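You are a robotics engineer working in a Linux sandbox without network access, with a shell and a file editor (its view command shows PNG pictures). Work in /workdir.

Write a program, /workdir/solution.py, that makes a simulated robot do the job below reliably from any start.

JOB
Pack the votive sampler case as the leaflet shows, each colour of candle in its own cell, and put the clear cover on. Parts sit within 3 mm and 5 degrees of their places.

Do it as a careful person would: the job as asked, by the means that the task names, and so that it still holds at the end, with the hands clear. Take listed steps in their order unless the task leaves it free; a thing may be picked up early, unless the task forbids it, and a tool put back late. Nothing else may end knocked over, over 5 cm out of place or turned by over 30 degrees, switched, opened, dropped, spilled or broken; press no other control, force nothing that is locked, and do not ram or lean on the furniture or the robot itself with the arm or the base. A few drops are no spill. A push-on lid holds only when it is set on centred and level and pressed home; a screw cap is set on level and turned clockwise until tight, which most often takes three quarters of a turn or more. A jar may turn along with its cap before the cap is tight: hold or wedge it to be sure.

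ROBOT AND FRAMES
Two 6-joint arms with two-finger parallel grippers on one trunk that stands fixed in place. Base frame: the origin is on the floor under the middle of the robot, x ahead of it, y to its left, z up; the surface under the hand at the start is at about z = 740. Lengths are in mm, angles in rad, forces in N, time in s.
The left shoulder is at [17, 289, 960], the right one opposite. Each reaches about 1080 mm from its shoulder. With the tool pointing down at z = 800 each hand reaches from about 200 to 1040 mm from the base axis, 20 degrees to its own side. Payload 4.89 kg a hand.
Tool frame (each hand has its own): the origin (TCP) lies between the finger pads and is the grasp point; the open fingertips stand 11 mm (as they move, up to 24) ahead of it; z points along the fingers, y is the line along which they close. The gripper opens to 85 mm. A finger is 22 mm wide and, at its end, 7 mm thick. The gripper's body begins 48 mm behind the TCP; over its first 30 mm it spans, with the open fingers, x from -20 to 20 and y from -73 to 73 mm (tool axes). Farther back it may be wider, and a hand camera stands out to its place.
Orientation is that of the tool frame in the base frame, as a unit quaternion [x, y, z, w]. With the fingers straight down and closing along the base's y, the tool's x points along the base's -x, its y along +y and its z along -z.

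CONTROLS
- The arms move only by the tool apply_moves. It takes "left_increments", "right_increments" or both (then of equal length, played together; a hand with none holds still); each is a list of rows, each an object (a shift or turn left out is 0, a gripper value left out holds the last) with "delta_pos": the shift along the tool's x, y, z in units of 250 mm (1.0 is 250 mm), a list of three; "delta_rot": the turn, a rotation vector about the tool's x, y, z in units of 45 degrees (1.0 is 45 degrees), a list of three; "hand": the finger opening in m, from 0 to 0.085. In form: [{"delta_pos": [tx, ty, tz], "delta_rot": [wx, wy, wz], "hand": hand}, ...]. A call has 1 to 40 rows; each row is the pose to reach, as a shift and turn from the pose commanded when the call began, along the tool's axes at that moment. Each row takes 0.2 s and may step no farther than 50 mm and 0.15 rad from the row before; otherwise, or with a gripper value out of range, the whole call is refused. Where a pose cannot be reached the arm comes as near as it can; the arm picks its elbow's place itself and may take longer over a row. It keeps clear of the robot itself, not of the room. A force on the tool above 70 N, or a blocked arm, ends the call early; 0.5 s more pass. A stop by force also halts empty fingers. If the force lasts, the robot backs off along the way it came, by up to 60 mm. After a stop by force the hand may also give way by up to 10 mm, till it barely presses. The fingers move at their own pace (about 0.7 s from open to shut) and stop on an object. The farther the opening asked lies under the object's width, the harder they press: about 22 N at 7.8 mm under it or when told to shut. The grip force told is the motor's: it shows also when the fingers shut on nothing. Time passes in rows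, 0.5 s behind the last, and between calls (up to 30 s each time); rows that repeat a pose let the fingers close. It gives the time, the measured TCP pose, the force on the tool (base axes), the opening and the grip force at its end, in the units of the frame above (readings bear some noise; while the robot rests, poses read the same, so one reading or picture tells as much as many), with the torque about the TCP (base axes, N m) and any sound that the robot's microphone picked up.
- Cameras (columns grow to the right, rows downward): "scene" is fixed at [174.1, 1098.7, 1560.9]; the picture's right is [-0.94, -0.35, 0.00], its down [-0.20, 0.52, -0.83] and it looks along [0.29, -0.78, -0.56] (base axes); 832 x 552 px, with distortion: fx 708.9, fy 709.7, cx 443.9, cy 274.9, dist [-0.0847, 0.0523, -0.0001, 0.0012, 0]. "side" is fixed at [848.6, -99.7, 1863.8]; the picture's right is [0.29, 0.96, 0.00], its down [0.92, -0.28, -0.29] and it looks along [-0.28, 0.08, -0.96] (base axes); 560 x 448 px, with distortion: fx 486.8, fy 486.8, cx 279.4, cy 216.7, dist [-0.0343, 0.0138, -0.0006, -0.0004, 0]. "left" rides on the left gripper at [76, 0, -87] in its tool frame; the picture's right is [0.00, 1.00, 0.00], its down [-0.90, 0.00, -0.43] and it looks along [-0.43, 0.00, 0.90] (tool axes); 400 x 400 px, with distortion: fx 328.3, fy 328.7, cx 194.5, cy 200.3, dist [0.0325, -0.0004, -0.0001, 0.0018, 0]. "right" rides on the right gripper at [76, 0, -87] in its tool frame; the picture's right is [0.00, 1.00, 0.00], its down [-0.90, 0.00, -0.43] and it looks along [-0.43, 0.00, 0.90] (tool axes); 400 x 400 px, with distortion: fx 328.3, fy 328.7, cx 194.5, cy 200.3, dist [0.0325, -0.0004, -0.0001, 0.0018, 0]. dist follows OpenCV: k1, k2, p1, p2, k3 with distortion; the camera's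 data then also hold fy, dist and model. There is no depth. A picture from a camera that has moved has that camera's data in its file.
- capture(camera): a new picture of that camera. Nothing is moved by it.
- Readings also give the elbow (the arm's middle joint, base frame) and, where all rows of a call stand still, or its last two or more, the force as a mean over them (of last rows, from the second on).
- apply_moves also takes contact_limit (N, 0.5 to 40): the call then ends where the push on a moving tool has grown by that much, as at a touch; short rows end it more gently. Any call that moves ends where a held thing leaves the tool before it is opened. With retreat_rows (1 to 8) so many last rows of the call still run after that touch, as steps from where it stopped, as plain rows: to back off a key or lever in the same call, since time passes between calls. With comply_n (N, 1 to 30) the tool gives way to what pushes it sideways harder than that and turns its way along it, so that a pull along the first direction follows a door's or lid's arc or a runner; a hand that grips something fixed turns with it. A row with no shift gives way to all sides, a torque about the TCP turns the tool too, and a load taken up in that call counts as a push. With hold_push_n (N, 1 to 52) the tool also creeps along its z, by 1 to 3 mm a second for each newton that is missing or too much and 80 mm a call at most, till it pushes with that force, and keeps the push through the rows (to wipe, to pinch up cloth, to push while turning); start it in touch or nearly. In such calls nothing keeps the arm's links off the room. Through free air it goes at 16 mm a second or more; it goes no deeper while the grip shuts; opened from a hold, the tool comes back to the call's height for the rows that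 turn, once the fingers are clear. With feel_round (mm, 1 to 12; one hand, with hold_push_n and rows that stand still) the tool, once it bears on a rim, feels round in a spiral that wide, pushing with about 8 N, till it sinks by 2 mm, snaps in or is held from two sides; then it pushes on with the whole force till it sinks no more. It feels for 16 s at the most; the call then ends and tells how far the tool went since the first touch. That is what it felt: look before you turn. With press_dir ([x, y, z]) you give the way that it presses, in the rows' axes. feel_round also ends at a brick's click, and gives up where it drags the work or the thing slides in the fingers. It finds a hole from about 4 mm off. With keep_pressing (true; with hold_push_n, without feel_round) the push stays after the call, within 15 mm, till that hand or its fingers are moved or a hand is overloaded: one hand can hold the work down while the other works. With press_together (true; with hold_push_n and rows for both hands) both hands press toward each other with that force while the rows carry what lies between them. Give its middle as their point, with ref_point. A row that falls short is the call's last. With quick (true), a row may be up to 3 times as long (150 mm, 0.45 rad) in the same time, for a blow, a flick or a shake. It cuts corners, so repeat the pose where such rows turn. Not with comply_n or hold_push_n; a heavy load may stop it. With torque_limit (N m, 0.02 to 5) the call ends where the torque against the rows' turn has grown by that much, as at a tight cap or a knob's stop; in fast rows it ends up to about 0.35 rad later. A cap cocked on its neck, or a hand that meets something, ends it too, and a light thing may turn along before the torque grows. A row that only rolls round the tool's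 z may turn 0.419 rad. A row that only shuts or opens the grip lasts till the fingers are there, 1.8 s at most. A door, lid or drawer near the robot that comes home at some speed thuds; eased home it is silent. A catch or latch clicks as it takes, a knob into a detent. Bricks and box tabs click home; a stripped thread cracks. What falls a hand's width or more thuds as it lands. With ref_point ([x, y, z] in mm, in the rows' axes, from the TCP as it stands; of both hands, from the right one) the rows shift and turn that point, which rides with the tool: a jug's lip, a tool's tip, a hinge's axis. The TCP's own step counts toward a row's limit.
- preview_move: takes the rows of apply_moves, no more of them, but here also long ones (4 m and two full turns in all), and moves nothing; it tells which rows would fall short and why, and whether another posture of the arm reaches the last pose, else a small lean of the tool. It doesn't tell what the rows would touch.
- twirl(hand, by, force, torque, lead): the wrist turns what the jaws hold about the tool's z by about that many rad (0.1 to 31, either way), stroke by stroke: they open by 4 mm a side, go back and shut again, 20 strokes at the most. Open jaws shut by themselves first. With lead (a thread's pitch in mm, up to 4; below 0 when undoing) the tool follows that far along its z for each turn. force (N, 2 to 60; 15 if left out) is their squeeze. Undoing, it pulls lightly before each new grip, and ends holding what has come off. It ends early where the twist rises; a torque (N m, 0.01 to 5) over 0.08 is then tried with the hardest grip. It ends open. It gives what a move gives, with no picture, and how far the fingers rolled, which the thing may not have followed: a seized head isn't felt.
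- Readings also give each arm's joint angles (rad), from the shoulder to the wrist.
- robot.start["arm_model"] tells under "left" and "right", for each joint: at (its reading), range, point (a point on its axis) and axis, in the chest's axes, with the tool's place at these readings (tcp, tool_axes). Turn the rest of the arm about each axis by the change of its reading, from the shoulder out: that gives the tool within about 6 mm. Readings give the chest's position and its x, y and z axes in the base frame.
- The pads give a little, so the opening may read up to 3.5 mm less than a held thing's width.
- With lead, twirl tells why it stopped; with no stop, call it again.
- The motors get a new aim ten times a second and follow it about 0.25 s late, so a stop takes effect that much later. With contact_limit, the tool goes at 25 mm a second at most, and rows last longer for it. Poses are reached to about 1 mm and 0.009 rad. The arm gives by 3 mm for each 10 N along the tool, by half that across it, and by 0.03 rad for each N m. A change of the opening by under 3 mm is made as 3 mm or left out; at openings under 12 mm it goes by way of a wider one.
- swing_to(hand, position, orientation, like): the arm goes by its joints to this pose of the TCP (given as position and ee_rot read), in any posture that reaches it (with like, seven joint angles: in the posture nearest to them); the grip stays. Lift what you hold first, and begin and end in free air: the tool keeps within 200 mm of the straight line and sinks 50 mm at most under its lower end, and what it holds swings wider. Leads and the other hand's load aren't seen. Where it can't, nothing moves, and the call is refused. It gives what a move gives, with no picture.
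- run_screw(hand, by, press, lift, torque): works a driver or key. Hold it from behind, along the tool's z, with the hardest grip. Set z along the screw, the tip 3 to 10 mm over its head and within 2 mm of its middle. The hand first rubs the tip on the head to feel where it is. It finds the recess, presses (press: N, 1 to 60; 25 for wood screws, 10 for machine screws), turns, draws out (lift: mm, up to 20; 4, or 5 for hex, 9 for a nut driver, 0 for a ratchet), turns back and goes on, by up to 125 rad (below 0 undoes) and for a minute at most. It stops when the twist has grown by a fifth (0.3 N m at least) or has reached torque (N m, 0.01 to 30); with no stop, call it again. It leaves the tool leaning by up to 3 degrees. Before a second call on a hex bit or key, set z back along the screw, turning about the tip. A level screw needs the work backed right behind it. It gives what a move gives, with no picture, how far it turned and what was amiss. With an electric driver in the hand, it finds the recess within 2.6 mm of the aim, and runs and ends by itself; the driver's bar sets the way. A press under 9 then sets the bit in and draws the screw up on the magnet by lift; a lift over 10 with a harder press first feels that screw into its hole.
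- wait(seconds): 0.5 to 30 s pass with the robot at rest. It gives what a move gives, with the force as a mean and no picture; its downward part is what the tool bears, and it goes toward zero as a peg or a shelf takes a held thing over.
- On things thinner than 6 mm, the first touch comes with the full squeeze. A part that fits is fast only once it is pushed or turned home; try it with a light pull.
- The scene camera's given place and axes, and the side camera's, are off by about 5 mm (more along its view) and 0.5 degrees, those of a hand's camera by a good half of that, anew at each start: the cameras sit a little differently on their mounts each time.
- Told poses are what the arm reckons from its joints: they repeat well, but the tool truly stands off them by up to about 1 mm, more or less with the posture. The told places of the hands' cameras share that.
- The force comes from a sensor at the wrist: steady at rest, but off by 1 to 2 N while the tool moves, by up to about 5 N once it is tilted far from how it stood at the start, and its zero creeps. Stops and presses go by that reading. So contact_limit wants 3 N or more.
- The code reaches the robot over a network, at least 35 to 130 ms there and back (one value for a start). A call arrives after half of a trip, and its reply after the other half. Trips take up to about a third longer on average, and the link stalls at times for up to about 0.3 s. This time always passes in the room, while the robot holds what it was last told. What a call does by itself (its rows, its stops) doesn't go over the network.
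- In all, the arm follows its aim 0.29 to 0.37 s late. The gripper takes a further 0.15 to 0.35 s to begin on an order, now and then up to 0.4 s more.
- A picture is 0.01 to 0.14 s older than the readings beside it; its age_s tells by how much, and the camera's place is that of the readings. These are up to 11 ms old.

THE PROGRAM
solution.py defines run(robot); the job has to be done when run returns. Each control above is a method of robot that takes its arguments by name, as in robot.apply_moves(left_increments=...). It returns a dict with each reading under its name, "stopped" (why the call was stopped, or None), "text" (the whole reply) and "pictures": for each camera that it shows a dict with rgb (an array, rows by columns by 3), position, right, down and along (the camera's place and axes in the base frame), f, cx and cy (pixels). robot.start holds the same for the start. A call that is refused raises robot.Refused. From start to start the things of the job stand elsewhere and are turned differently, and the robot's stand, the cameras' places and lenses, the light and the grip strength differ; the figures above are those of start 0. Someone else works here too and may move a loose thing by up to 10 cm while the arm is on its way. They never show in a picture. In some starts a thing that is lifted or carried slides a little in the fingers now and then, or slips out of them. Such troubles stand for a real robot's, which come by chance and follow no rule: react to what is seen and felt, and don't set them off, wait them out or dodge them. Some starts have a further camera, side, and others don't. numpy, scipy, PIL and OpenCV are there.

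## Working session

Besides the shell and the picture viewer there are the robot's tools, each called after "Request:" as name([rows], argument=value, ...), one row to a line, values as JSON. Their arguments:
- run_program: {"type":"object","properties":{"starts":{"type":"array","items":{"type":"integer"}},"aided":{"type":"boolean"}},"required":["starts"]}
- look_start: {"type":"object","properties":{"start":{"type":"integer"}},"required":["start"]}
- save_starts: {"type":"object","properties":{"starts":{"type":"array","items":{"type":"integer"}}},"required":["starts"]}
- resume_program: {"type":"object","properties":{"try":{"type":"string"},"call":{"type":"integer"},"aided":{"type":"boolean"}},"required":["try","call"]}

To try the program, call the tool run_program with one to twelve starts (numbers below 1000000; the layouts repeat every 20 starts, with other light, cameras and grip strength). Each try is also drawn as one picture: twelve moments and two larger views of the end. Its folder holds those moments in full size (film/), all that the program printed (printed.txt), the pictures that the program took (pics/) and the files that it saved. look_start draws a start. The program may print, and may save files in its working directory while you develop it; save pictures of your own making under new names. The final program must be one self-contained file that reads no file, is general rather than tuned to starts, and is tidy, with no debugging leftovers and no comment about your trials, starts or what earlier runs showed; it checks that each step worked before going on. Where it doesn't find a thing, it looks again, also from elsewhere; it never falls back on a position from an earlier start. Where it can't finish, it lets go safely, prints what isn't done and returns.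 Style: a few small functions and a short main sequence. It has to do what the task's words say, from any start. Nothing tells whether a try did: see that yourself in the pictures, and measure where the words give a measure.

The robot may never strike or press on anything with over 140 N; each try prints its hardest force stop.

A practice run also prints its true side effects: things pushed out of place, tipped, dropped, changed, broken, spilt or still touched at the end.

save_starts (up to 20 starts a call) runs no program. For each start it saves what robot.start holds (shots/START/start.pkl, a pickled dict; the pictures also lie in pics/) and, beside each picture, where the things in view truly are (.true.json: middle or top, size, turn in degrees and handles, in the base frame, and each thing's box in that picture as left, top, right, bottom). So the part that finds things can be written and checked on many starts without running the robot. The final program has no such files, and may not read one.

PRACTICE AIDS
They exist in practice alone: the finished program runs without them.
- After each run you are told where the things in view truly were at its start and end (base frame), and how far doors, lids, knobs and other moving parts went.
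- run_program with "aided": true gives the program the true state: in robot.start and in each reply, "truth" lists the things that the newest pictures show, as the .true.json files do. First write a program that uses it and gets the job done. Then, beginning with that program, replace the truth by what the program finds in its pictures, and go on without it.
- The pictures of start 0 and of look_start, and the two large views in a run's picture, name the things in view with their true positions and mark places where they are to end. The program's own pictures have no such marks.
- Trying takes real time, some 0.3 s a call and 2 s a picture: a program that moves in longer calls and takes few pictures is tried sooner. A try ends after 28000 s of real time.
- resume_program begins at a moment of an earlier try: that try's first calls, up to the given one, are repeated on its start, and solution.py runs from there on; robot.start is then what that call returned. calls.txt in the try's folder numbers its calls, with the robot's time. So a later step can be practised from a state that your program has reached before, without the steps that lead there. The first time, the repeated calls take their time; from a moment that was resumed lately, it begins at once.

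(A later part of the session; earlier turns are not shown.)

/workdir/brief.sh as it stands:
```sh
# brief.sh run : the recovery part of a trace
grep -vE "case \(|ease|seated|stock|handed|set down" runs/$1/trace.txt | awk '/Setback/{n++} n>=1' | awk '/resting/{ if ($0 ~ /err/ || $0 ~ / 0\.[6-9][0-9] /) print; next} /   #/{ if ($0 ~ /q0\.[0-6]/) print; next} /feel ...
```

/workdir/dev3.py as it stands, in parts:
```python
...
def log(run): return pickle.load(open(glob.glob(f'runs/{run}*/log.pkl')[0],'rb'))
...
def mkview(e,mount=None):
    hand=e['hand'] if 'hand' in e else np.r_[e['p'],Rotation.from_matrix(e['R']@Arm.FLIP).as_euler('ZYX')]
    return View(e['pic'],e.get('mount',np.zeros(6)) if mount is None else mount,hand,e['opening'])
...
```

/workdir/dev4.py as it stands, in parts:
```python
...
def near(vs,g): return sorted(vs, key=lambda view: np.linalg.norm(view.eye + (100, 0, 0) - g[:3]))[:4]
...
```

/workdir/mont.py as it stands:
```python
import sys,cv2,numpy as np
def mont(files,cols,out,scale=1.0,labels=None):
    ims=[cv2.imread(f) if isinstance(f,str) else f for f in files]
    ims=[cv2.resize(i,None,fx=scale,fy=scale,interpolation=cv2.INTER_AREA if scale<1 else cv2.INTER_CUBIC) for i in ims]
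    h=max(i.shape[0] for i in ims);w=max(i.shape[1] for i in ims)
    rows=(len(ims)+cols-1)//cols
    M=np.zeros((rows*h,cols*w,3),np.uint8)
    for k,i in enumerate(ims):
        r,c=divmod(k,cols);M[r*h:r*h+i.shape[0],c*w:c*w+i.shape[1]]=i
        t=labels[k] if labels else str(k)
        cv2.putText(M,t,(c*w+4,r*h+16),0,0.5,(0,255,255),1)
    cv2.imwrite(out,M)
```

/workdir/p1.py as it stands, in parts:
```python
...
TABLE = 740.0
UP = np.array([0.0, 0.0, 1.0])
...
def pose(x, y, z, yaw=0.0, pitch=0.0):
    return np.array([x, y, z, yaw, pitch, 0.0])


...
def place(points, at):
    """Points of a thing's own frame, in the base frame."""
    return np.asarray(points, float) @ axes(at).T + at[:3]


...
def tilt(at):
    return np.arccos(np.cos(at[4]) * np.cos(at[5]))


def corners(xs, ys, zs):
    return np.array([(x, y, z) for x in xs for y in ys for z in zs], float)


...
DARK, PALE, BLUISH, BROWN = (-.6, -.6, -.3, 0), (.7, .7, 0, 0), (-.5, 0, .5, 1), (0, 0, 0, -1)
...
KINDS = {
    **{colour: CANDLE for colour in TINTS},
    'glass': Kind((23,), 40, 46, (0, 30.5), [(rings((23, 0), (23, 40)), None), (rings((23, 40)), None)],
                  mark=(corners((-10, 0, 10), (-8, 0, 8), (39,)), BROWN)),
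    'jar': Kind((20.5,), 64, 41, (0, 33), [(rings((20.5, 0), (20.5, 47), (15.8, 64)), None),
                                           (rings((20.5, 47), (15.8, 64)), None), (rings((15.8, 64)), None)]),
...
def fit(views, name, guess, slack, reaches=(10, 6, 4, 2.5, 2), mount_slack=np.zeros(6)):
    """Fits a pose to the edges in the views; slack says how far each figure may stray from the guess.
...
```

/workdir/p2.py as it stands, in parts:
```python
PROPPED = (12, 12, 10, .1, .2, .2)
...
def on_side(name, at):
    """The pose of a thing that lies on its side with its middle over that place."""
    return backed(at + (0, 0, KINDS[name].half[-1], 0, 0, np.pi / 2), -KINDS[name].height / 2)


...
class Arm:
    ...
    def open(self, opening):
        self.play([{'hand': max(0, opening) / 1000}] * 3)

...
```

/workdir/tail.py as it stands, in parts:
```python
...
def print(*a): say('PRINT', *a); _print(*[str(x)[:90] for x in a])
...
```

```bash
cd /workdir && cat tail.py; echo ------; cat drop2.py; for s in 44 45 49 54; do echo "== $s"; sh brief.sh 028_start$s; done
```

```text
# ======== development hooks
import pickle, time, traceback, functools
np.set_printoptions(precision=1, suppress=True, linewidth=200)
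LOG, STATE = [], dict(t=0, call=0, ctx=[], truth=None)
TRACE = []
def say(*a): TRACE.append(' '.join(map(str, ['%4.0f c%-3d' % (STATE['t'], STATE['call']), *a])))
_print = print
def print(*a): say('PRINT', *a); _print(*[str(x)[:90] for x in a])
def fmt(at): return '(%.1f %.1f %.1f | %.1f %.1f %.1f)' % (*at[:3], *np.degrees(at[3:6]))
def trace(cls, name, show=None):
    f = getattr(cls, name)
    @functools.wraps(f)
    def g(self, *a, **k):
        STATE['ctx'].append(name)
        try: r = f(self, *a, **k)
        finally: STATE['ctx'].pop()
        if show: show(self, r, *a, **k)
        return r
    setattr(cls, name, g)
_play = Arm.play
def play(self, rows, **k):
    r = _play(self, rows, **k); STATE['t'] = self.reading['time_s']; STATE['call'] += 1
    snd = [l for l in self.reading['text'].split('\n') if 'sound' in l.lower() or 'heard' in l.lower()]
    if snd or (r and 'changed by as much' not in r): say('!! STOP', STATE['ctx'], r, snd, fmt(self.at), self.read('opening'))
    return r
Arm.play = play
def look(self):
    r = self.robot.capture(camera=self.name); STATE['call'] += 1
    v = View(r['pictures'][self.name], self.mount, self.at, self.read('opening'))
    t = r.get('truth'); t = t['things'] if isinstance(t, dict) else t
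    v.entry = dict(tag='/'.join(STATE['ctx']), side=self.name, pic=v.picture, hand=self.at, opening=self.read('opening'), mount=self.mount, truth=t, fits=[], n=len(LOG), call=STATE['call'], load=self.load and (self.load.name, self.hold))
    LOG.append(v.entry)
    return v
Arm.look = look
TRUE = {'case': 'sampler case', 'glass': 'votive glass', **{c: 'votive candle' for c in COLOURS}}
def err(entry, name, at):
    ts = [t for t in entry['truth'] or [] if t['name'] == TRUE.get(name, name)]
    if not ts: return ''
    mid = place((0, 0, 27 if name in COLOURS else KINDS[name].height / 2), at)
    t = min(ts, key=lambda t: np.linalg.norm(mid - t['centre']))
    d = mid - t['centre']
    return ' err %s tilt %s' % (d @ axes(pose(0, 0, 0, entry['hand'][3])), t['tilt']) if np.linalg.norm(d) < 35 else ''
_measure = measure
def measure(views, name, guess, slack):
    at, q = _measure(views, name, guess, slack)
    e = views[-1].entry; e['fits'].append(dict(name=name, guess=guess.copy(), at=at.copy(), q=q, slack=slack, blocked=list(views[-1].blocked), ns=[v.entry['n'] for v in views]))
    say('   #%d %s %s q%.2f d%s%s' % (e['n'], name, fmt(at), q, np.r_[local(at[:3], guess), np.degrees(at[3:5] - guess[3:5])], err(e, name, at)))
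    return at, q
trace(Arm, 'ease', lambda s, r, h: say('   ease %.1f' % (s.at[2] - h)))
trace(Packer, 'hand_over', lambda s, r, a: say('handed over', r.name, fmt(r.at), r.read('opening')))
trace(Packer, 'drag_clear', lambda s, r, t: say('dragged', t.name))
trace(Packer, 'push_out', lambda s, r, t: say('pushed', t.name))
trace(Arm, 'feel', lambda s, r, *a, **k: say('   feel %.1f %s F%s' % (r, 'touch' if s.reading['stopped'] else '', s.read('force'))))
trace(Packer, 'take_stock', lambda s, r, *a, **k: say('stock', ' '.join('%s%s' % (t.name, t.at[:2].round() if tilt(t.at) < .01 else fmt(t.at)) for t in s.things if not t.packed and (len(TRACE) < 3 or t.name in ('case', k.get('suspect'))))))
trace(Packer, 'pick', lambda s, r, t: say('picked', t.name, r.name, fmt(r.at), r.read('opening')))
for n in ('tour', 'calibrate', 'insert', 'back_off'): trace(Packer, n)
trace(Packer, 'set_down', lambda s, r, a, aim: say('set down', fmt(a.at)))
for n in ('sits_right', 'press_home'): trace(Packer, n, lambda s, r, a, t, seat: say('seated', t.name, r, (relative(t.at, s.case.at) - seat)[:2]))
trace(Packer, 'pack')
_resting = resting
def resting(views, name, near):
    at, q = _resting(views, name, near); e = views[-1].entry
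    for v in views: v.entry['fits'].append(dict(name=name, guess=near.copy(), at=at.copy(), q=q, slack=None, ns=[v.entry['n'] for v in views], resting=True))
    say('   resting? #%d' % e['n'], name, fmt(near), '->', fmt(at), '%.2f' % q, err(e, name, at)); return at, q
trace(Packer, 'examine')
_run = run
def run(robot):
    try: _run(robot)
    except Exception: say(traceback.format_exc()); _print(traceback.format_exc()[-600:])
    finally: pickle.dump(LOG, open('log.pkl', 'wb')); say('END cpu %.0f' % time.process_time()); open('trace.txt', 'w').write('\n'.join(TRACE) + '\n')
------

# ======== recovery practice: lets a divider fall over the rack again and again
import random
def practice(robot):
    rng = random.Random(float(robot.start['left_position'][0]) + float(robot.start['pictures']['left']['rgb'].mean()))
    left, count = [TIMES], [0]
    _pack, _insert = Packer.pack, Packer.insert
    def pack(self, name, seat):
        if name == WHAT or (WHAT == 'short divider' and name == 'long divider'):
            _pack(self, name, seat); count[0] += name == WHAT
    def insert(self, arm, seat):
        thing = arm.load
        if left[0] > 0 and thing.name == WHAT and (count[0] == 2 or WHAT != 'short divider'):
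            left[0] -= 1
            if arm.name == 'right':
                self.set_down(arm, self.free_place(arm))
                self.plan = lambda arms, aims, t: Packer.plan(self, self.arms[:1], aims, t)
                try: arm = self.pick(thing)
                finally: del self.plan
            goal = absolute(pose(rng.choice(XS) + rng.uniform(-25, 25), rng.uniform(-40, 40), rng.uniform(80, 120), rng.uniform(-.15, .15) * rng.choice((1, 1, 4))), self.rack.at)
            goal[3] = arm.azimuth(goal) + wrap(goal[3] - arm.azimuth(goal), np.pi)
            goal[4:] = rng.uniform(-.15, .15), rng.uniform(-.12, .12)
            self.travel(arm, arm.aim_for(goal))
            arm.open(thing.width + 25); arm.load = None; arm.go(raised(arm.at, 60))
            raise Setback('practice drop of the ' + thing.name)
        _insert(self, arm, seat)
    Packer.pack, Packer.insert = pack, insert
_run2 = run
def run(robot):
    practice(robot); _run2(robot)
== 44
 411 c242  practice drop of the 
 509 c301    #51 (712.9 376.7 758.8 | -89.8 -0.0 114.5) 0.71  err [-0.2 -0.3  1. ] tilt 109
 523 c309    #54 (713.3 376.6 758.3 | -89.8 -0.1 112.6) 0.73  err [-0.3 -0.5  0.9] tilt 109
 540 c316 pushed  <  feel 0.1 touch F>
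 640 c377    #72 (713.5 415.4 758.8 | -89.9 -0.6 111.1) 0.78  err [-0.6 -0.5  1.7] tilt 109
 654 c386 picked  left (690.7 464.1 846.5 | 90.0 0.3 -21.0) 28.1 <  feel -3.5  F[ 0.>
 720 c414 picked  left (529.1 -165.2 851.7 | 14.3 -0.0 0.1) 2.7 <  feel 0.1  F[-0.2>
 727 c417 !! STOP ['pack'] None ['heard: thud'] (743.5 392.7 887.5 | 85.4 -3.8 -2.1) 28.1
 730 c419  practice drop of the 
 830 c479    #94 (749.6 370.0 749.3 | -94.6 -1.3 71.6) 0.77  err [-0.7 -0.6  1.7] tilt 73
 847 c486 pushed  <  feel 0.0 touch F>
 946 c545    #112 (750.4 416.2 747.8 | -89.9 -0.3 71.0) 0.78  err [-0.7 -0.3  0.4] tilt 71
 963 c556 picked  left (744.6 465.2 845.3 | 90.2 0.5 19.3) 28.1 <  feel -3.5  F[-0.>
1026 c583 picked  left (529.2 -165.4 852.1 | 14.9 -0.0 0.3) 2.7 <  feel 0.0  F[-0.7>
1034 c586 !! STOP ['pack'] None ['heard: thud'] (750.4 205.9 893.4 | -89.7 2.6 0.5) 28.1
1036 c587  practice drop of the 
1135 c645    #134 (759.0 242.0 750.2 | -76.5 3.0 78.1) 0.77  err [ 0.  -0.8  1.1] tilt 80
1152 c652 pushed  <  feel -0.1 touch >
1252 c711    #152 (765.7 214.0 749.8 | -79.2 7.1 87.4) 0.78  err [-0.7 -0.3  0.5] tilt 91
1271 c722 picked  left (744.3 256.2 853.0 | -79.5 7.2 -2.7) 28.1 <  feel -4.1  F[-0.>
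1326 c748 picked  left (529.7 -165.9 851.7 | 14.6 0.0 0.0) 2.7 <  feel -0.4  F[-1.>
1334 c751 !! STOP ['pack'] None ['heard: thud'] (718.2 265.1 894.5 | 57.2 3.8 7.2) 28.1
1336 c753  practice drop of the 
1434 c811    #174 (685.9 265.0 750.0 | 34.1 -8.3 79.6) 0.78  err [-0.4 -0.5  1.5] tilt 85
1454 c821  the fingers missed the  <  feel -1.8 touch >
1550 c878    #194 (687.5 262.4 749.6 | 36.6 -8.3 79.4) 0.79  err [-0.6 -0.7  1.2] tilt 84
1567 c887  the fingers missed the  <  feel -1.3 touch >
1663 c945    #214 (688.8 259.6 749.9 | 39.1 -8.1 78.8) 0.78  err [-0.2 -0.3  1.6] tilt 84
1678 c955  the fingers missed the  <  feel -3.0 touch >
1782 c1017    #234 (691.7 256.5 749.9 | 40.1 -8.2 78.6) 0.79  err [-0.1 -0.3  1.6] tilt 84
1800 c1026  the fingers missed the  <   feel -2.5 touch>
1892 c1080    #254 (694.2 254.0 750.3 | 40.7 -7.8 78.0) 0.77  err [-0.6 -0.1  1.2] tilt 84
1906 c1089  the fingers missed the  <   feel -3.6  F[0.>
2009 c1150    #274 (696.5 251.2 750.0 | 43.1 -7.8 77.0) 0.78  err [-0.7 -0.9  1.1] tilt 84
2027 c1159  the fingers missed the  <   feel -3.3  F[-0>
2128 c1219    #294 (700.7 249.2 750.5 | 43.1 -7.7 78.5) 0.79  err [-0.1  0.2  1.2] tilt 84
2143 c1229  the fingers missed the  <   feel -3.1  F[-1>
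2153 c1234 PRINT Not packed: , glass, glass, glass, glass, glass, glass, glass, red, orange, yellow, green, blue, purple, white, jar, cover
2153 c1234 END cpu 194
== 45
 421 c243  practice drop of the 
 521 c303    #51 (702.8 475.2 746.0 | 84.8 0.0 0.0) 0.98  err [0.2 0.2 0. ] tilt 0
 538 c315 picked  left (704.7 497.6 858.3 | 84.9 0.3 0.2) 2.9 <  feel 0.4  F[-0.3>
 544 c318  practice drop of the 
 642 c377    #71 (715.8 479.6 747.7 | 82.6 0.2 63.7) 0.78  err [-0.1  0.8  0.8] tilt 67
 655 c386  the fingers missed the  <  feel -2.5 touch >
 753 c445    #91 (713.9 483.3 748.2 | 70.6 0.6 65.0) 0.77  err [-0.   1.1  2.1] tilt 69
 766 c453  the fingers missed the  <  feel -2.9 touch >
 866 c514    #111 (714.4 488.6 748.2 | 55.4 0.5 66.4) 0.78  err [0.3 1.  1.8] tilt 70
 881 c524  the fingers missed the  <  feel -3.2  F[ 0.>
 976 c580    #131 (716.4 495.1 747.8 | 36.0 1.7 67.1) 0.79  err [-0.3  0.9  1.2] tilt 72
 993 c591 picked  left (679.4 462.9 847.4 | 35.9 1.6 -22.4) 28.1 <  feel -3.7  F[ 0.>
1050 c619 picked  left (530.5 -165.2 852.4 | 14.3 -0.0 0.1) 2.9 <  feel -0.2  F[ 0.>
1058 c622 !! STOP ['pack'] None ['heard: thud'] (732.4 316.0 893.9 | 68.1 1.0 -1.0) 28.1
1061 c624  practice drop of the 
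1156 c681    #153 (780.4 268.0 751.1 | 125.0 -8.3 93.2) 0.80  err [0.  0.2 1.3] tilt 90
1175 c691 !! STOP ['pack', 'pick'] stopped in row 3 (left hand): the held thing left the tool; the commanded pose is now the measured one []
1175 c691  the fingers missed the  <  feel -3.7  F[-0.>
1274 c750    #173 (775.3 264.9 749.2 | 124.5 -6.7 87.2) 0.79  err [0.6 0.4 0.8] tilt 85
1290 c759  the fingers missed the  <  feel -3.4  F[0.1>
1390 c819    #193 (771.3 262.5 749.8 | 124.7 -6.8 88.9) 0.79  err [0.4 0.4 1.1] tilt 85
1405 c827  the fingers missed the  <  feel -3.6  F[-0.>
1508 c889    #213 (768.2 260.8 750.3 | 122.5 -7.3 90.6) 0.79  err [-0.1  1.1  1.2] tilt 87
1524 c898 !! STOP ['pack', 'pick'] stopped in row 3 (left hand): the held thing left the tool; the commanded pose is now the measured one []
1524 c898  the fingers missed the  <  feel -3.4  F[-0.>
1624 c958    #233 (764.4 259.4 750.3 | 118.5 -7.8 94.3) 0.80  err [0.  0.4 0.3] tilt 91
1640 c967  the fingers missed the  <  feel -1.1 touch >
1736 c1024    #253 (763.2 259.1 750.7 | 118.5 -7.7 94.2) 0.80  err [-0.4  0.5  0.7] tilt 91
1751 c1032  the fingers missed the  <   feel -1.8  F[-1>
1851 c1092    #273 (762.1 259.0 751.2 | 115.8 -8.0 94.9) 0.81  err [0.  0.5 1. ] tilt 91
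1868 c1102  the fingers missed the  <   feel -1.4  F[-1>
1971 c1164    #293 (761.0 260.0 750.8 | 109.4 -7.5 95.4) 0.80  err [ 0.8  0.2 -0.5] tilt 93
1989 c1174 picked  left (768.1 288.3 846.4 | -70.6 7.7 -5.4) 28.1 <   feel -4.3  F[-0>
2063 c1206 picked  left (530.1 -166.2 852.7 | 14.7 -0.2 0.1) 2.9 <   feel 0.1  F[-0.>
2070 c1209 !! STOP ['pack'] None ['heard: thud'] (696.9 325.1 880.0 | 75.9 7.4 -2.5) 28.1
2072 c1210  practice drop of the 
2082 c1215 PRINT Not packed: , glass, glass, glass, glass, glass, glass, glass, red, orange, yellow, green, blue, purple, white, jar, cover
2082 c1215 END cpu 192
== 49
 405 c241  practice drop of the 
 502 c301    #51 (717.8 151.5 741.5 | 82.0 0.0 90.0) 0.76  err [ 0.  -0.8 -2.5] tilt 94
 518 c312 picked  left (738.8 198.9 838.8 | 82.5 0.0 0.0) 28.0 <  feel -3.2  F[ 0.>
 581 c339 picked  left (528.3 -119.2 851.5 | 14.5 0.1 -0.2) 2.9 <  feel -0.3  F[ 0.>
 590 c343  practice drop of the 
 685 c401    #73 (802.4 260.0 747.3 | 89.3 0.4 66.0) 0.77  err [-0.  -0.3  0. ] tilt 70
 702 c407 pushed  <  feel 0.1 touch F>
 793 c462    #91 (797.3 183.6 747.7 | 88.2 -0.0 68.6) 0.79  err [-0.2  0.7  0.8] tilt 71
 813 c469 pushed  <  feel 2.2 touch F>
 912 c530    #109 (795.3 156.2 746.7 | 88.8 -6.1 71.3) 0.81  err [0.1 0.6 0.2] tilt 74
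 931 c537 pushed  <  feel 0.0 touch F>
1030 c597    #127 (783.5 130.3 747.5 | 86.3 0.0 90.0) 0.83  err [0.9 1.2 1.5] tilt 90
1047 c604 dragged  <  feel 0.0 touch F>
1148 c665    #145 (764.7 130.1 747.5 | 87.6 0.0 90.0) 0.81  err [0.3 0.6 1.5] tilt 90
1165 c672 dragged  <  feel -0.1 touch >
1257 c727    #163 (746.7 130.3 747.5 | 89.0 0.0 90.0) 0.82  err [-0.1  0.3  1.5] tilt 90
1275 c737 picked  left (760.3 105.2 842.6 | -90.6 0.0 0.2) 28.0 <  feel -3.7  F[ 0.>
1336 c766 picked  left (573.3 -120.2 852.0 | 14.4 0.1 -0.1) 2.9 <  feel 0.2  F[-0.3>
1342 c768 !! STOP ['pack'] None ['heard: thud'] (825.3 242.4 886.2 | 79.2 6.3 3.6) 28.0
1343 c769  practice drop of the 
1441 c829    #185 (842.4 200.6 747.4 | -96.3 0.1 71.1) 0.77  err [ 0.1 -0.2 -0. ] tilt 71
1457 c836 pushed  <  feel 0.0 touch F>
1549 c892    #203 (838.8 173.9 748.1 | -96.8 0.2 70.7) 0.77  err [0.2 0.5 0.8] tilt 71
1569 c903 picked  left (828.0 125.5 845.5 | -97.3 0.2 -19.3) 28.0 <  feel -4.0  F[-1.>
1630 c930 picked  left (528.2 -119.4 851.7 | 14.6 -0.3 0.4) 2.9 <  feel -0.2  F[-0.>
1637 c933 !! STOP ['pack'] None ['heard: thud'] (798.1 228.6 877.8 | -62.9 8.3 1.9) 28.0
1638 c934  practice drop of the 
1735 c993    #225 (757.5 246.4 756.3 | -41.5 -4.6 112.6) 0.80  err [ 0.5 -0.1  0.9] tilt 110
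1749 c999 dragged  <  feel 4.4 touch F>
1844 c1058    #243 (757.0 245.2 755.8 | -42.3 -4.3 111.7) 0.78  err [0.1 0.5 0.7] tilt 109
1859 c1064 dragged  <   feel 4.4 touch >
1954 c1123    #261 (757.5 243.9 747.5 | -43.7 0.0 90.0) 0.81  err [-0.3  0.1  1.5] tilt 93
1969 c1132 !! STOP ['pack', 'pick'] stopped in row 2 (left hand): the held thing left the tool; the commanded pose is now the measured one [
1969 c1132  the fingers missed the  <   feel -3.8  F[-0>
2073 c1195    #281 (754.1 241.7 747.5 | -41.8 0.0 90.0) 0.80  err [0.1 0.3 1.5] tilt 93
2088 c1204 !! STOP ['pack', 'pick'] stopped in row 3 (left hand): the held thing left the tool; the commanded pose is now the measured one [
2088 c1204  the fingers missed the  <   feel -4.0  F[-0>
2098 c1209 PRINT Not packed: , glass, glass, glass, glass, glass, glass, glass, red, orange, yellow, green, blue, purple, white, jar, cover
2098 c1209 END cpu 190
== 54
 411 c241  practice drop of the 
 514 c303    #51 (808.6 262.0 747.5 | -88.1 0.0 90.0) 0.88  err [-0.   1.5  2.5] tilt 104
 523 c307    #52  (809.0 262.3 747.5 | -88.4 0.0 90.0) q0.60 d[-0.3  0.  -0.4 -0.4  0. ] err [-1.  -1.   2.5] tilt 104
 525 c309    #53  (809.5 262.3 747.5 | -88.1 0.0 90.0) q0.51 d[ 0.1  0.  -0.6  0.3  0. ] err [-0.8 -0.5  2.5] tilt 104
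 525 c309  the  is not where it was
 624 c368    #71 (808.5 261.9 747.5 | -88.1 0.0 90.0) 0.89  err [-0.2  1.6  2.5] tilt 104
 633 c372    #72  (809.0 262.1 747.5 | -88.4 0.0 90.0) q0.63 d[-0.2  0.  -0.6 -0.3  0. ] err [-0.8 -0.9  2.5] tilt 104
 635 c374    #73  (809.6 262.2 747.5 | -88.3 0.0 90.0) q0.51 d[-0.   0.  -0.6  0.1  0. ] err [-0.8 -0.4  2.5] tilt 104
 635 c374  the  is not where it was
 730 c431    #91 (808.6 262.2 747.5 | -88.0 0.0 90.0) 0.89  err [0.1 1.5 2.5] tilt 104
 738 c434    #92  (809.0 262.2 747.5 | -88.5 0.0 90.0) q0.59 d[ 0.   0.  -0.4 -0.4  0. ] err [-0.8 -0.9  2.5] tilt 104
 738 c434  the  is not where it was
 835 c492    #110 (808.6 262.1 747.5 | -88.1 0.0 90.0) 0.88  err [0.1 1.5 2.5] tilt 104
 843 c495    #111  (809.1 262.3 747.5 | -88.6 0.0 90.0) q0.59 d[-0.1  0.  -0.5 -0.5  0. ] err [-1.  -0.8  2.5] tilt 104
 843 c495  the  is not where it was
 944 c556    #129 (808.6 262.0 747.5 | -88.1 0.0 90.0) 0.89  err [-0.   1.5  2.5] tilt 104
 953 c559    #130  (809.3 262.1 747.5 | -88.4 0.0 90.0) q0.62 d[-0.1  0.  -0.7 -0.4  0. ] err [-0.8 -0.7  2.5] tilt 104
 954 c561    #131  (809.8 262.1 747.5 | -88.1 0.0 90.0) q0.51 d[ 0.   0.  -0.5  0.4  0. ] err [-0.7 -0.2  2.5] tilt 104
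 954 c561  the  is not where it was
1052 c620    #149 (808.5 261.8 747.5 | -88.1 0.0 90.0) 0.88  err [-0.3  1.5  2.5] tilt 104
1062 c624    #150  (809.3 262.3 747.5 | -88.4 0.0 90.0) q0.62 d[-0.5  0.  -0.8 -0.3  0. ] err [-1.  -0.7  2.5] tilt 104
1063 c626    #151  (809.6 262.1 747.5 | -88.0 0.0 90.0) q0.51 d[ 0.2  0.  -0.4  0.4  0. ] err [-0.6 -0.3  2.5] tilt 104
1063 c626  the  is not where it was
1159 c682    #169 (808.6 262.0 747.5 | -88.1 0.0 90.0) 0.89  err [-0.   1.5  2.5] tilt 104
1167 c685    #170  (809.2 262.2 747.5 | -88.4 0.0 90.0) q0.63 d[-0.2  0.  -0.6 -0.4  0. ] err [-0.9 -0.8  2.5] tilt 104
1170 c688    #171  (809.7 262.2 747.5 | -88.1 0.0 90.0) q0.51 d[-0.   0.  -0.5  0.4  0. ] err [-0.8 -0.3  2.5] tilt 104
1170 c688  the  is not where it was
1267 c745    #189 (808.5 261.9 747.5 | -88.0 0.0 90.0) 0.89  err [-0.2  1.6  2.5] tilt 104
1276 c749    #190  (809.4 262.0 747.5 | -88.1 0.0 90.0) q0.52 d[-0.1  0.  -1.  -0.   0. ] err [-0.6 -0.6  2.5] tilt 104
1276 c749  the  is not where it was
1372 c807    #208 (808.6 262.0 747.5 | -88.1 0.0 90.0) 0.88  err [-0.1  1.5  2.5] tilt 104
1382 c811    #209  (809.1 262.0 747.5 | -88.4 0.0 90.0) q0.63 d[-0.   0.  -0.5 -0.3  0. ] err [-0.7 -0.9  2.5] tilt 104
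1385 c814    #210  (809.6 262.3 747.5 | -88.1 0.0 90.0) q0.51 d[-0.3  0.  -0.5  0.3  0. ] err [-0.9 -0.4  2.5] tilt 104
1385 c814  the  is not where it was
1488 c876    #228 (808.6 262.0 747.5 | -88.1 0.0 90.0) 0.88  err [-0.1  1.5  2.5] tilt 104
1496 c879    #229  (809.0 262.0 747.5 | -88.4 0.0 90.0) q0.64 d[ 0.   0.  -0.5 -0.4  0. ] err [-0.7 -0.9  2.5] tilt 104
1498 c881    #230  (809.5 262.1 747.5 | -88.1 0.0 90.0) q0.51 d[-0.1  0.  -0.5  0.3  0. ] err [-0.7 -0.5  2.5] tilt 104
1498 c881  the  is not where it was
1597 c940    #248 (808.6 262.0 747.5 | -88.1 0.0 90.0) 0.88  err [-0.1  1.5  2.5] tilt 104
1606 c944    #249  (809.2 262.1 747.5 | -88.5 0.0 90.0) q0.59 d[-0.1  0.  -0.6 -0.4  0. ] err [-0.8 -0.8  2.5] tilt 104
1606 c944  the  is not where it was
1703 c1003    #267 (808.7 262.0 747.5 | -88.1 0.0 90.0) 0.89  err [-0.   1.4  2.5] tilt 104
1711 c1006    #268  (808.7 262.2 747.5 | -87.5 0.0 90.0) q0.53 d[-0.2 -0.  -0.   0.5  0. ] err [-0.6 -1.3  2.5] tilt 104
1711 c1006  the  is not where it was
1806 c1063    #286 (808.6 262.1 747.5 | -88.1 0.0 90.0) 0.89  err [0.  1.5 2.5] tilt 104
1814 c1066    #287  (809.1 262.3 747.5 | -88.3 0.0 90.0) q0.59 d[-0.2  0.  -0.5 -0.2  0. ] err [-0.9 -0.9  2.5] tilt 104
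1814 c1066  the  is not where it was
1824 c1071 PRINT Not packed: , glass, glass, glass, glass, glass, glass, glass, red, orange, yellow, green, blue, purple, white, jar, cover
1824 c1071 END cpu 187
```

```bash
cd /workdir && python3 -c "import mujoco" 2>&1 | tail -1; cat dev3.py | head -60; ls -la runs/02[2-8]*/log.pkl | awk '{print $5, $9}'; python3 - <<'E'
import pickle
L=pickle.load(open('/workdir/runs/028_start54/log.pkl','rb'))
e=L[51]; print(e.keys()); print([t for t in e['truth'] if 'div' in t['name'] or 'rack' in t['name']])
E
```

```text
import pickle, glob, json
from mont import mont
from prog import *
import prog
np.set_printoptions(precision=2,suppress=True,linewidth=200)
def log(run): return pickle.load(open(glob.glob(f'runs/{run}*/log.pkl')[0],'rb'))
def bgr(rgb): return np.ascontiguousarray(rgb[...,::-1])
def mkview(e,mount=None):
    hand=e['hand'] if 'hand' in e else np.r_[e['p'],Rotation.from_matrix(e['R']@Arm.FLIP).as_euler('ZYX')]
    return View(e['pic'],e.get('mount',np.zeros(6)) if mount is None else mount,hand,e['opening'])
def draw(v,items=(),scale=1,mask=False):
    im=bgr(v.picture['rgb']).copy()
    if mask:
        m=v.clear()<.5; im[m]=im[m]*.7+(40,0,0)
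    im=cv2.resize(im,None,fx=scale,fy=scale,interpolation=cv2.INTER_CUBIC)
    for k,(name,at) in enumerate(items):
        uv=np.vstack([outline(v,h,np.r_[at,np.zeros(6)])[1] for h,c in KINDS[name].outlines])
        for q in (uv+.5)*scale-.5:
            if 0<=q[0]<im.shape[1]-1 and 0<=q[1]<im.shape[0]-1:
                i,j=int(round(q[1])),int(round(q[0])); im[i:i+1+(scale>1),j:j+1+(scale>1)]=[(0,255,0),(255,0,255),(0,255,255)][k%3]
    return im
def show(run,ns,cols=4,scale=1,out='v/a.png'):
    l=log(run); mont([draw(mkview(l[n]),[(f['name'],f['at']) for f in l[n]['fits']],scale) for n in ns],cols,out,labels=[str(n) for n in ns])
def svs(s):
    M=pickle.load(open('mounts.pkl','rb'))
    l=pickle.load(open(glob.glob(f'runs/00[89]_start{20+s}/log.pkl')[0],'rb'))
    return [mkview(e,M[s,e['side']]) for e in l if e['tag']=='survey']
class Fake:
    start={}
def crop(v,items,c,r=80,sc=3):
    c=v.project(np.array(c,float)); im=draw(v,items,sc); im=cv2.copyMakeBorder(im,400,400,400,400,0)
    u,w=(c*sc+400).astype(int); return im[w-r*sc:w+r*sc,u-r*sc:u+r*sc]
def truepose(e,name,near):
    tn={'case':'sampler case','glass':'votive glass',**{c:'votive candle' for c in COLOURS}}.get(name,name)
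    h=27 if name in COLOURS else KINDS[name].height/2
    ts=[t for t in e['truth'] if t['name']==tn]
    if not ts: return None
    t=min(ts,key=lambda t:np.linalg.norm(near[:3]+UP*h-t['centre']))
    if np.linalg.norm(near[:3]+UP*h-t['centre'])>25: return None
    return pose(*(t['centre']-UP*h),near[3]),t['tilt']
107240184 runs/022_start40/log.pkl
97087445 runs/022_start50/log.pkl
172972996 runs/023_start40/log.pkl
28997046 runs/023_start50/log.pkl
64475913 runs/024_start57/log.pkl
73659484 runs/024_start58/log.pkl
82354416 runs/024_start59/log.pkl
128720103 runs/024_start60/log.pkl
63506809 runs/024_start61/log.pkl
56741957 runs/024_start62/log.pkl
56741957 runs/024_start63/log.pkl
56741957 runs/024_start64/log.pkl
64475907 runs/024_start65/log.pkl
132844742 runs/024_start66/log.pkl
72214718 runs/024_start67/log.pkl
55772841 runs/024_start68/log.pkl
43014641 runs/025_start66/log.pkl
36258763 runs/026_start60/log.pkl
321806065 runs/027_start41/log.pkl
316478051 runs/027_start42/log.pkl
324700445 runs/027_start46/log.pkl
322756657 runs/027_start47/log.pkl
143537290 runs/028_start44/log.pkl
144026729 runs/028_start45/log.pkl
137240044 runs/028_start49/log.pkl
139179094 runs/028_start54/log.pkl
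dict_keys(['tag', 'side', 'pic', 'hand', 'opening', 'mount', 'truth', 'fits', 'n', 'call', 'load'])
[{'name': 'long divider', 'centre': [550.0, -10.0, 759.0], 'size': [232.0, 3.0, 28.0], 'yaw': -3.0, 'tilt': 0, 'foot_top_z': [745.0, 773.0]}, {'name': 'short divider', 'centre': [796.0, 261.0, 745.0], 'size': [114.0, 3.0, 28.0], 'yaw': -88.0, 'tilt': 104, 'foot_top_z': [740.0, 750.0]}, {'name': 'short divider', 'centre': [491.0, -6.0, 759.0], 'size': [114.0, 3.0, 28.0], 'yaw': -93.0, 'tilt': 0, 'foot_top_z': [745.0, 773.0]}, {'name': 'short divider', 'centre': [550.0, -10.0, 759.0], 'size': [114.0, 3.0, 28.0], 'yaw': 87.0, 'tilt': 0, 'foot_top_z': [745.0, 773.0]}]
```

```bash
cd /workdir && cat > t_flat0.py <<'E'
import pickle, glob, numpy as np
out=[]; seen=set()
for f in sorted(glob.glob('runs/02[2-8]*/log.pkl')):
    L=pickle.load(open(f,'rb'))
    for e in L:
        for ft in e['fits']:
            if ft.get('resting') and 'divider' in ft['name'] and ft['ns'][-1]==e['n'] and e['truth']:
                ts=[t for t in e['truth'] if t['name']==ft['name'] and 45<t['tilt']<135 and np.linalg.norm(np.array(t['centre'][:2])-ft['guess'][:2])<35]
                if not ts: continue
                t=ts[0]; key=(f,tuple(np.round(np.array(t['centre'])/4)),t['tilt']//3)
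                if key in seen: continue
                seen.add(key)
                # the pictures of the pick that follows
                nxt=[x for x in L[e['n']+1:e['n']+8] if 'pick' in x['tag']][:2]
                rack=[x for x in e['truth'] if 'rack' in x['name']]
                out.append(dict(run=f[5:16],name=ft['name'],near=ft['guess'],views=[L[n] for n in ft['ns']],truth=t,pick=nxt,rack=rack))
pickle.dump(out,open('flat.pkl','wb')); print(len(out)); 
for o in out: print(o['run'],o['views'][-1]['n'],o['name'][:5],o['truth']['centre'],o['truth']['tilt'],o['truth']['foot_top_z'],len(o['pick']),len(o['rack']))
E
python3 t_flat0.py
```

```text
71
024_start59 46 short [589.0, 237.0, 741.0] 90 [740.0, 743.0] 2 0
024_start60 43 short [774.0, 192.0, 753.0] 69 [746.0, 759.0] 0 0
024_start60 61 short [774.0, 154.0, 753.0] 68 [746.0, 759.0] 0 0
024_start60 79 short [773.0, 193.0, 752.0] 69 [746.0, 759.0] 0 0
024_start60 97 short [774.0, 154.0, 752.0] 69 [746.0, 759.0] 0 0
024_start60 136 short [771.0, 154.0, 752.0] 71 [746.0, 758.0] 0 0
024_start60 172 short [770.0, 170.0, 751.0] 76 [740.0, 763.0] 2 0
024_start66 40 short [846.0, 217.0, 752.0] 109 [746.0, 758.0] 0 0
024_start66 55 short [846.0, 183.0, 752.0] 108 [746.0, 758.0] 0 0
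024_start66 70 short [834.0, 219.0, 752.0] 108 [746.0, 758.0] 0 0
024_start66 85 short [835.0, 186.0, 752.0] 108 [746.0, 758.0] 0 0
024_start66 100 short [835.0, 169.0, 752.0] 108 [746.0, 758.0] 0 0
024_start66 115 short [822.0, 207.0, 752.0] 109 [746.0, 758.0] 0 0
024_start66 130 short [822.0, 170.0, 752.0] 108 [746.0, 758.0] 0 0
024_start66 148 short [811.0, 204.0, 752.0] 109 [746.0, 758.0] 0 0
024_start66 166 short [807.0, 173.0, 752.0] 109 [746.0, 758.0] 0 0
024_start66 181 short [807.0, 157.0, 754.0] 105 [744.0, 765.0] 0 0
024_start66 199 short [807.0, 191.0, 755.0] 90 [754.0, 757.0] 0 0
024_start66 217 short [808.0, 157.0, 754.0] 104 [744.0, 765.0] 0 0
024_start66 256 short [808.0, 158.0, 754.0] 104 [744.0, 765.0] 0 0
024_start66 274 short [809.0, 194.0, 752.0] 71 [746.0, 758.0] 0 0
025_start66 22 short [846.0, 217.0, 752.0] 109 [746.0, 758.0] 2 0
025_start66 48 short [849.0, 188.0, 752.0] 109 [746.0, 758.0] 0 0
025_start66 66 short [853.0, 173.0, 752.0] 107 [746.0, 757.0] 0 0
025_start66 84 short [853.0, 158.0, 751.0] 104 [740.0, 762.0] 2 0
026_start60 22 short [774.0, 192.0, 753.0] 69 [746.0, 759.0] 2 0
026_start60 50 short [770.0, 192.0, 752.0] 72 [746.0, 758.0] 2 0
026_start60 70 short [776.0, 192.0, 752.0] 80 [746.0, 759.0] 2 0
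027_start41 51 short [808.0, 217.0, 747.0] 90 [746.0, 749.0] 2 0
027_start41 71 short [578.0, 342.0, 741.0] 90 [740.0, 743.0] 2 0
027_start41 91 short [585.0, 389.0, 741.0] 90 [740.0, 743.0] 2 0
027_start42 176 short [804.0, 304.0, 753.0] 65 [746.0, 760.0] 0 0
027_start42 194 short [835.0, 230.0, 751.0] 90 [743.0, 758.0] 2 0
027_start42 214 short [745.0, 192.0, 741.0] 90 [740.0, 743.0] 2 0
027_start47 43 short [935.0, 267.0, 752.0] 109 [746.0, 758.0] 1 0
027_start47 101 short [943.0, 235.0, 752.0] 109 [746.0, 758.0] 2 0
028_start44 51 short [700.0, 377.0, 752.0] 109 [746.0, 758.0] 0 0
028_start44 72 short [700.0, 416.0, 752.0] 109 [746.0, 758.0] 2 0
028_start44 94 short [736.0, 372.0, 752.0] 73 [746.0, 759.0] 0 0
028_start44 112 short [737.0, 417.0, 752.0] 71 [746.0, 758.0] 2 0
028_start44 134 short [745.0, 239.0, 752.0] 80 [746.0, 759.0] 0 0
028_start44 152 short [752.0, 212.0, 750.0] 91 [741.0, 758.0] 2 0
028_start44 174 short [693.0, 254.0, 751.0] 85 [740.0, 762.0] 2 0
028_start44 194 short [695.0, 252.0, 751.0] 84 [740.0, 762.0] 2 0
028_start44 214 short [697.0, 249.0, 751.0] 84 [740.0, 762.0] 2 0
028_start44 234 short [700.0, 246.0, 751.0] 84 [740.0, 762.0] 2 0
028_start44 254 short [703.0, 244.0, 752.0] 84 [741.0, 762.0] 2 0
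028_start44 274 short [705.0, 242.0, 752.0] 84 [741.0, 762.0] 2 0
028_start44 294 short [710.0, 239.0, 752.0] 84 [741.0, 763.0] 2 0
028_start45 71 short [729.0, 478.0, 753.0] 67 [746.0, 760.0] 2 0
028_start45 91 short [727.0, 479.0, 752.0] 69 [746.0, 759.0] 2 0
028_start45 131 short [725.0, 485.0, 752.0] 72 [745.0, 759.0] 2 0
028_start45 153 short [792.0, 276.0, 749.0] 90 [740.0, 759.0] 2 0
028_start45 173 short [787.0, 272.0, 749.0] 85 [740.0, 758.0] 2 0
028_start45 193 short [783.0, 270.0, 749.0] 85 [740.0, 758.0] 2 0
028_start45 213 short [781.0, 268.0, 749.0] 87 [740.0, 758.0] 2 0
028_start45 233 short [777.0, 266.0, 749.0] 91 [740.0, 758.0] 2 0
028_start45 293 short [774.0, 264.0, 750.0] 93 [740.0, 759.0] 2 0
028_start49 51 short [731.0, 150.0, 744.0] 94 [740.0, 748.0] 2 0
028_start49 73 short [815.0, 260.0, 753.0] 70 [746.0, 759.0] 0 0
028_start49 91 short [811.0, 183.0, 752.0] 71 [746.0, 758.0] 0 0
028_start49 109 short [809.0, 155.0, 751.0] 74 [740.0, 762.0] 0 0
028_start49 127 short [798.0, 128.0, 746.0] 90 [740.0, 751.0] 0 0
028_start49 145 short [779.0, 129.0, 746.0] 90 [740.0, 751.0] 0 0
028_start49 163 short [761.0, 130.0, 746.0] 90 [740.0, 751.0] 2 0
028_start49 185 short [829.0, 202.0, 752.0] 71 [746.0, 758.0] 0 0
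028_start49 203 short [826.0, 175.0, 752.0] 71 [746.0, 758.0] 2 0
028_start49 225 short [749.0, 236.0, 750.0] 110 [740.0, 761.0] 0 0
028_start49 261 short [748.0, 234.0, 746.0] 93 [740.0, 753.0] 2 0
028_start49 281 short [745.0, 231.0, 746.0] 93 [740.0, 752.0] 2 0
028_start54 51 short [796.0, 261.0, 745.0] 104 [740.0, 750.0] 2 0
```

```bash
cd /workdir && cat > t_flat1.py <<'E'
from dev3 import *
import sys
D=pickle.load(open('flat.pkl','rb'))
def variant(lo,hi):
    for n,h in (('short divider',57),('long divider',116)):
        KINDS['x'+n]=KINDS[n]._replace(outlines=[(corners((-h,h),(lo,hi),(0,28)),PALE)])
for lo,hi in ((-1.5,1.5),(0,1.5),(1.499,1.5)):
    variant(lo,hi); R=[]
    for o in D:
        vs=[mkview(e) for e in o['views']]; name=o['name']; near=o['near']; t=o['truth']
        row=[]
        g=on_side(name,pose(*near[:2],TABLE+3,near[3]))
        at,sh,_=fit(vs,'x'+name,g,PROPPED,(20,14,8,5,3,2))
        mid=place(14*UP,at); pts=place(KINDS[name].outlines[0][0],at)[:,2]
        tl=abs(np.degrees(tilt(at))-90); 
        lv=[fit(vs,'x'+name,on_side(name,pose(*near[:2],TABLE+l,near[3])),(8,8,0,.2,0,0),(20,14,8,5,3,2))[1] for l in (0,6)]
        R.append([*(mid-t['centre']),tl-abs(t['tilt']-90),pts.min()-t['foot_top_z'][0],pts.max()-t['foot_top_z'][1],sh,*lv,abs(t['tilt']-90),t['foot_top_z'][1]-t['foot_top_z'][0]])
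    R=np.array(R); ok=np.abs(R[:,:3]).max(1)<6
    print(lo,hi,'ok',ok.sum(),'of',len(R),'\n mean',R[ok].mean(0)[:7],'\n sd  ',R[ok].std(0)[:7],'\n max ',np.abs(R[ok]).max(0)[:6])
    lev=R[:,-1]<=3
    print(' level ones: propped, level0, level6\n',R[lev][:,[2,3,6,7,8]])
    print(' propped ones: margin over level',np.sort(R[~lev&ok,6]-R[~lev&ok,7:9].max(1))[:12], 'min share', np.sort(R[ok,6])[:5])
E
OMP_NUM_THREADS=1 python3 t_flat1.py
```

```text
-1.5 1.5 ok 67 of 71 
 mean [-0.   -0.02  0.94  0.31  0.64  1.22  0.93] 
 sd   [0.45 0.49 0.59 4.59 1.23 1.15 0.02] 
 max  [ 1.1   1.07  2.56 18.21  5.09  4.65]
 level ones: propped, level0, level6
 [[ 2.56  9.88  0.89  0.79  0.66]
 [-2.75 76.04  0.61  0.16  0.17]
 [ 1.39  1.24  0.95  0.75  0.95]
 [ 1.26  6.3   0.93  0.91  0.47]
 [ 2.22  5.74  0.91  0.91  0.7 ]
 [ 1.4   6.7   0.92  0.89  0.46]]
 propped ones: margin over level [0.05 0.09 0.1  0.11 0.12 0.12 0.14 0.15 0.17 0.18 0.18 0.22] min share [0.83 0.85 0.86 0.88 0.89]
0 1.5 ok 67 of 71 
 mean [-0.08 -0.    0.6  -1.36  0.82  0.35  0.92] 
 sd   [0.43 0.52 0.57 3.27 0.87 0.9  0.02] 
 max  [ 1.06  1.15  1.89 16.19  4.32  3.06]
 level ones: propped, level0, level6
 [[ 1.89  6.03  0.9   0.85  0.68]
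 [-6.65 69.49  0.48  0.16  0.21]
 [ 0.91  2.41  0.93  0.77  0.94]
 [ 0.87  2.07  0.91  0.91  0.46]
 [ 1.59  1.95  0.92  0.92  0.72]
 [ 0.95  2.44  0.91  0.91  0.51]]
 propped ones: margin over level [0.05 0.05 0.05 0.07 0.09 0.13 0.14 0.14 0.15 0.17 0.18 0.2 ] min share [0.82 0.88 0.88 0.89 0.89]
1.499 1.5 ok 67 of 71 
 mean [-0.11  0.02  0.23 -2.19  0.72 -0.29  0.92] 
 sd   [0.45 0.56 0.72 3.94 0.95 1.21 0.02] 
 max  [ 1.01  1.25  1.63 13.07  3.32  2.88]
 level ones: propped, level0, level6
 [[ 1.37  2.88  0.91  0.91  0.65]
 [-6.04 66.59  0.49  0.2   0.2 ]
 [ 0.32  5.6   0.93  0.63  0.91]
 [ 0.46  0.15  0.91  0.91  0.45]
 [ 1.11  0.99  0.92  0.92  0.71]
 [ 0.54  0.13  0.91  0.91  0.59]]
 propped ones: margin over level [0.05 0.05 0.08 0.09 0.11 0.11 0.15 0.15 0.15 0.18 0.19 0.19] min share [0.8  0.85 0.88 0.89 0.89]
```

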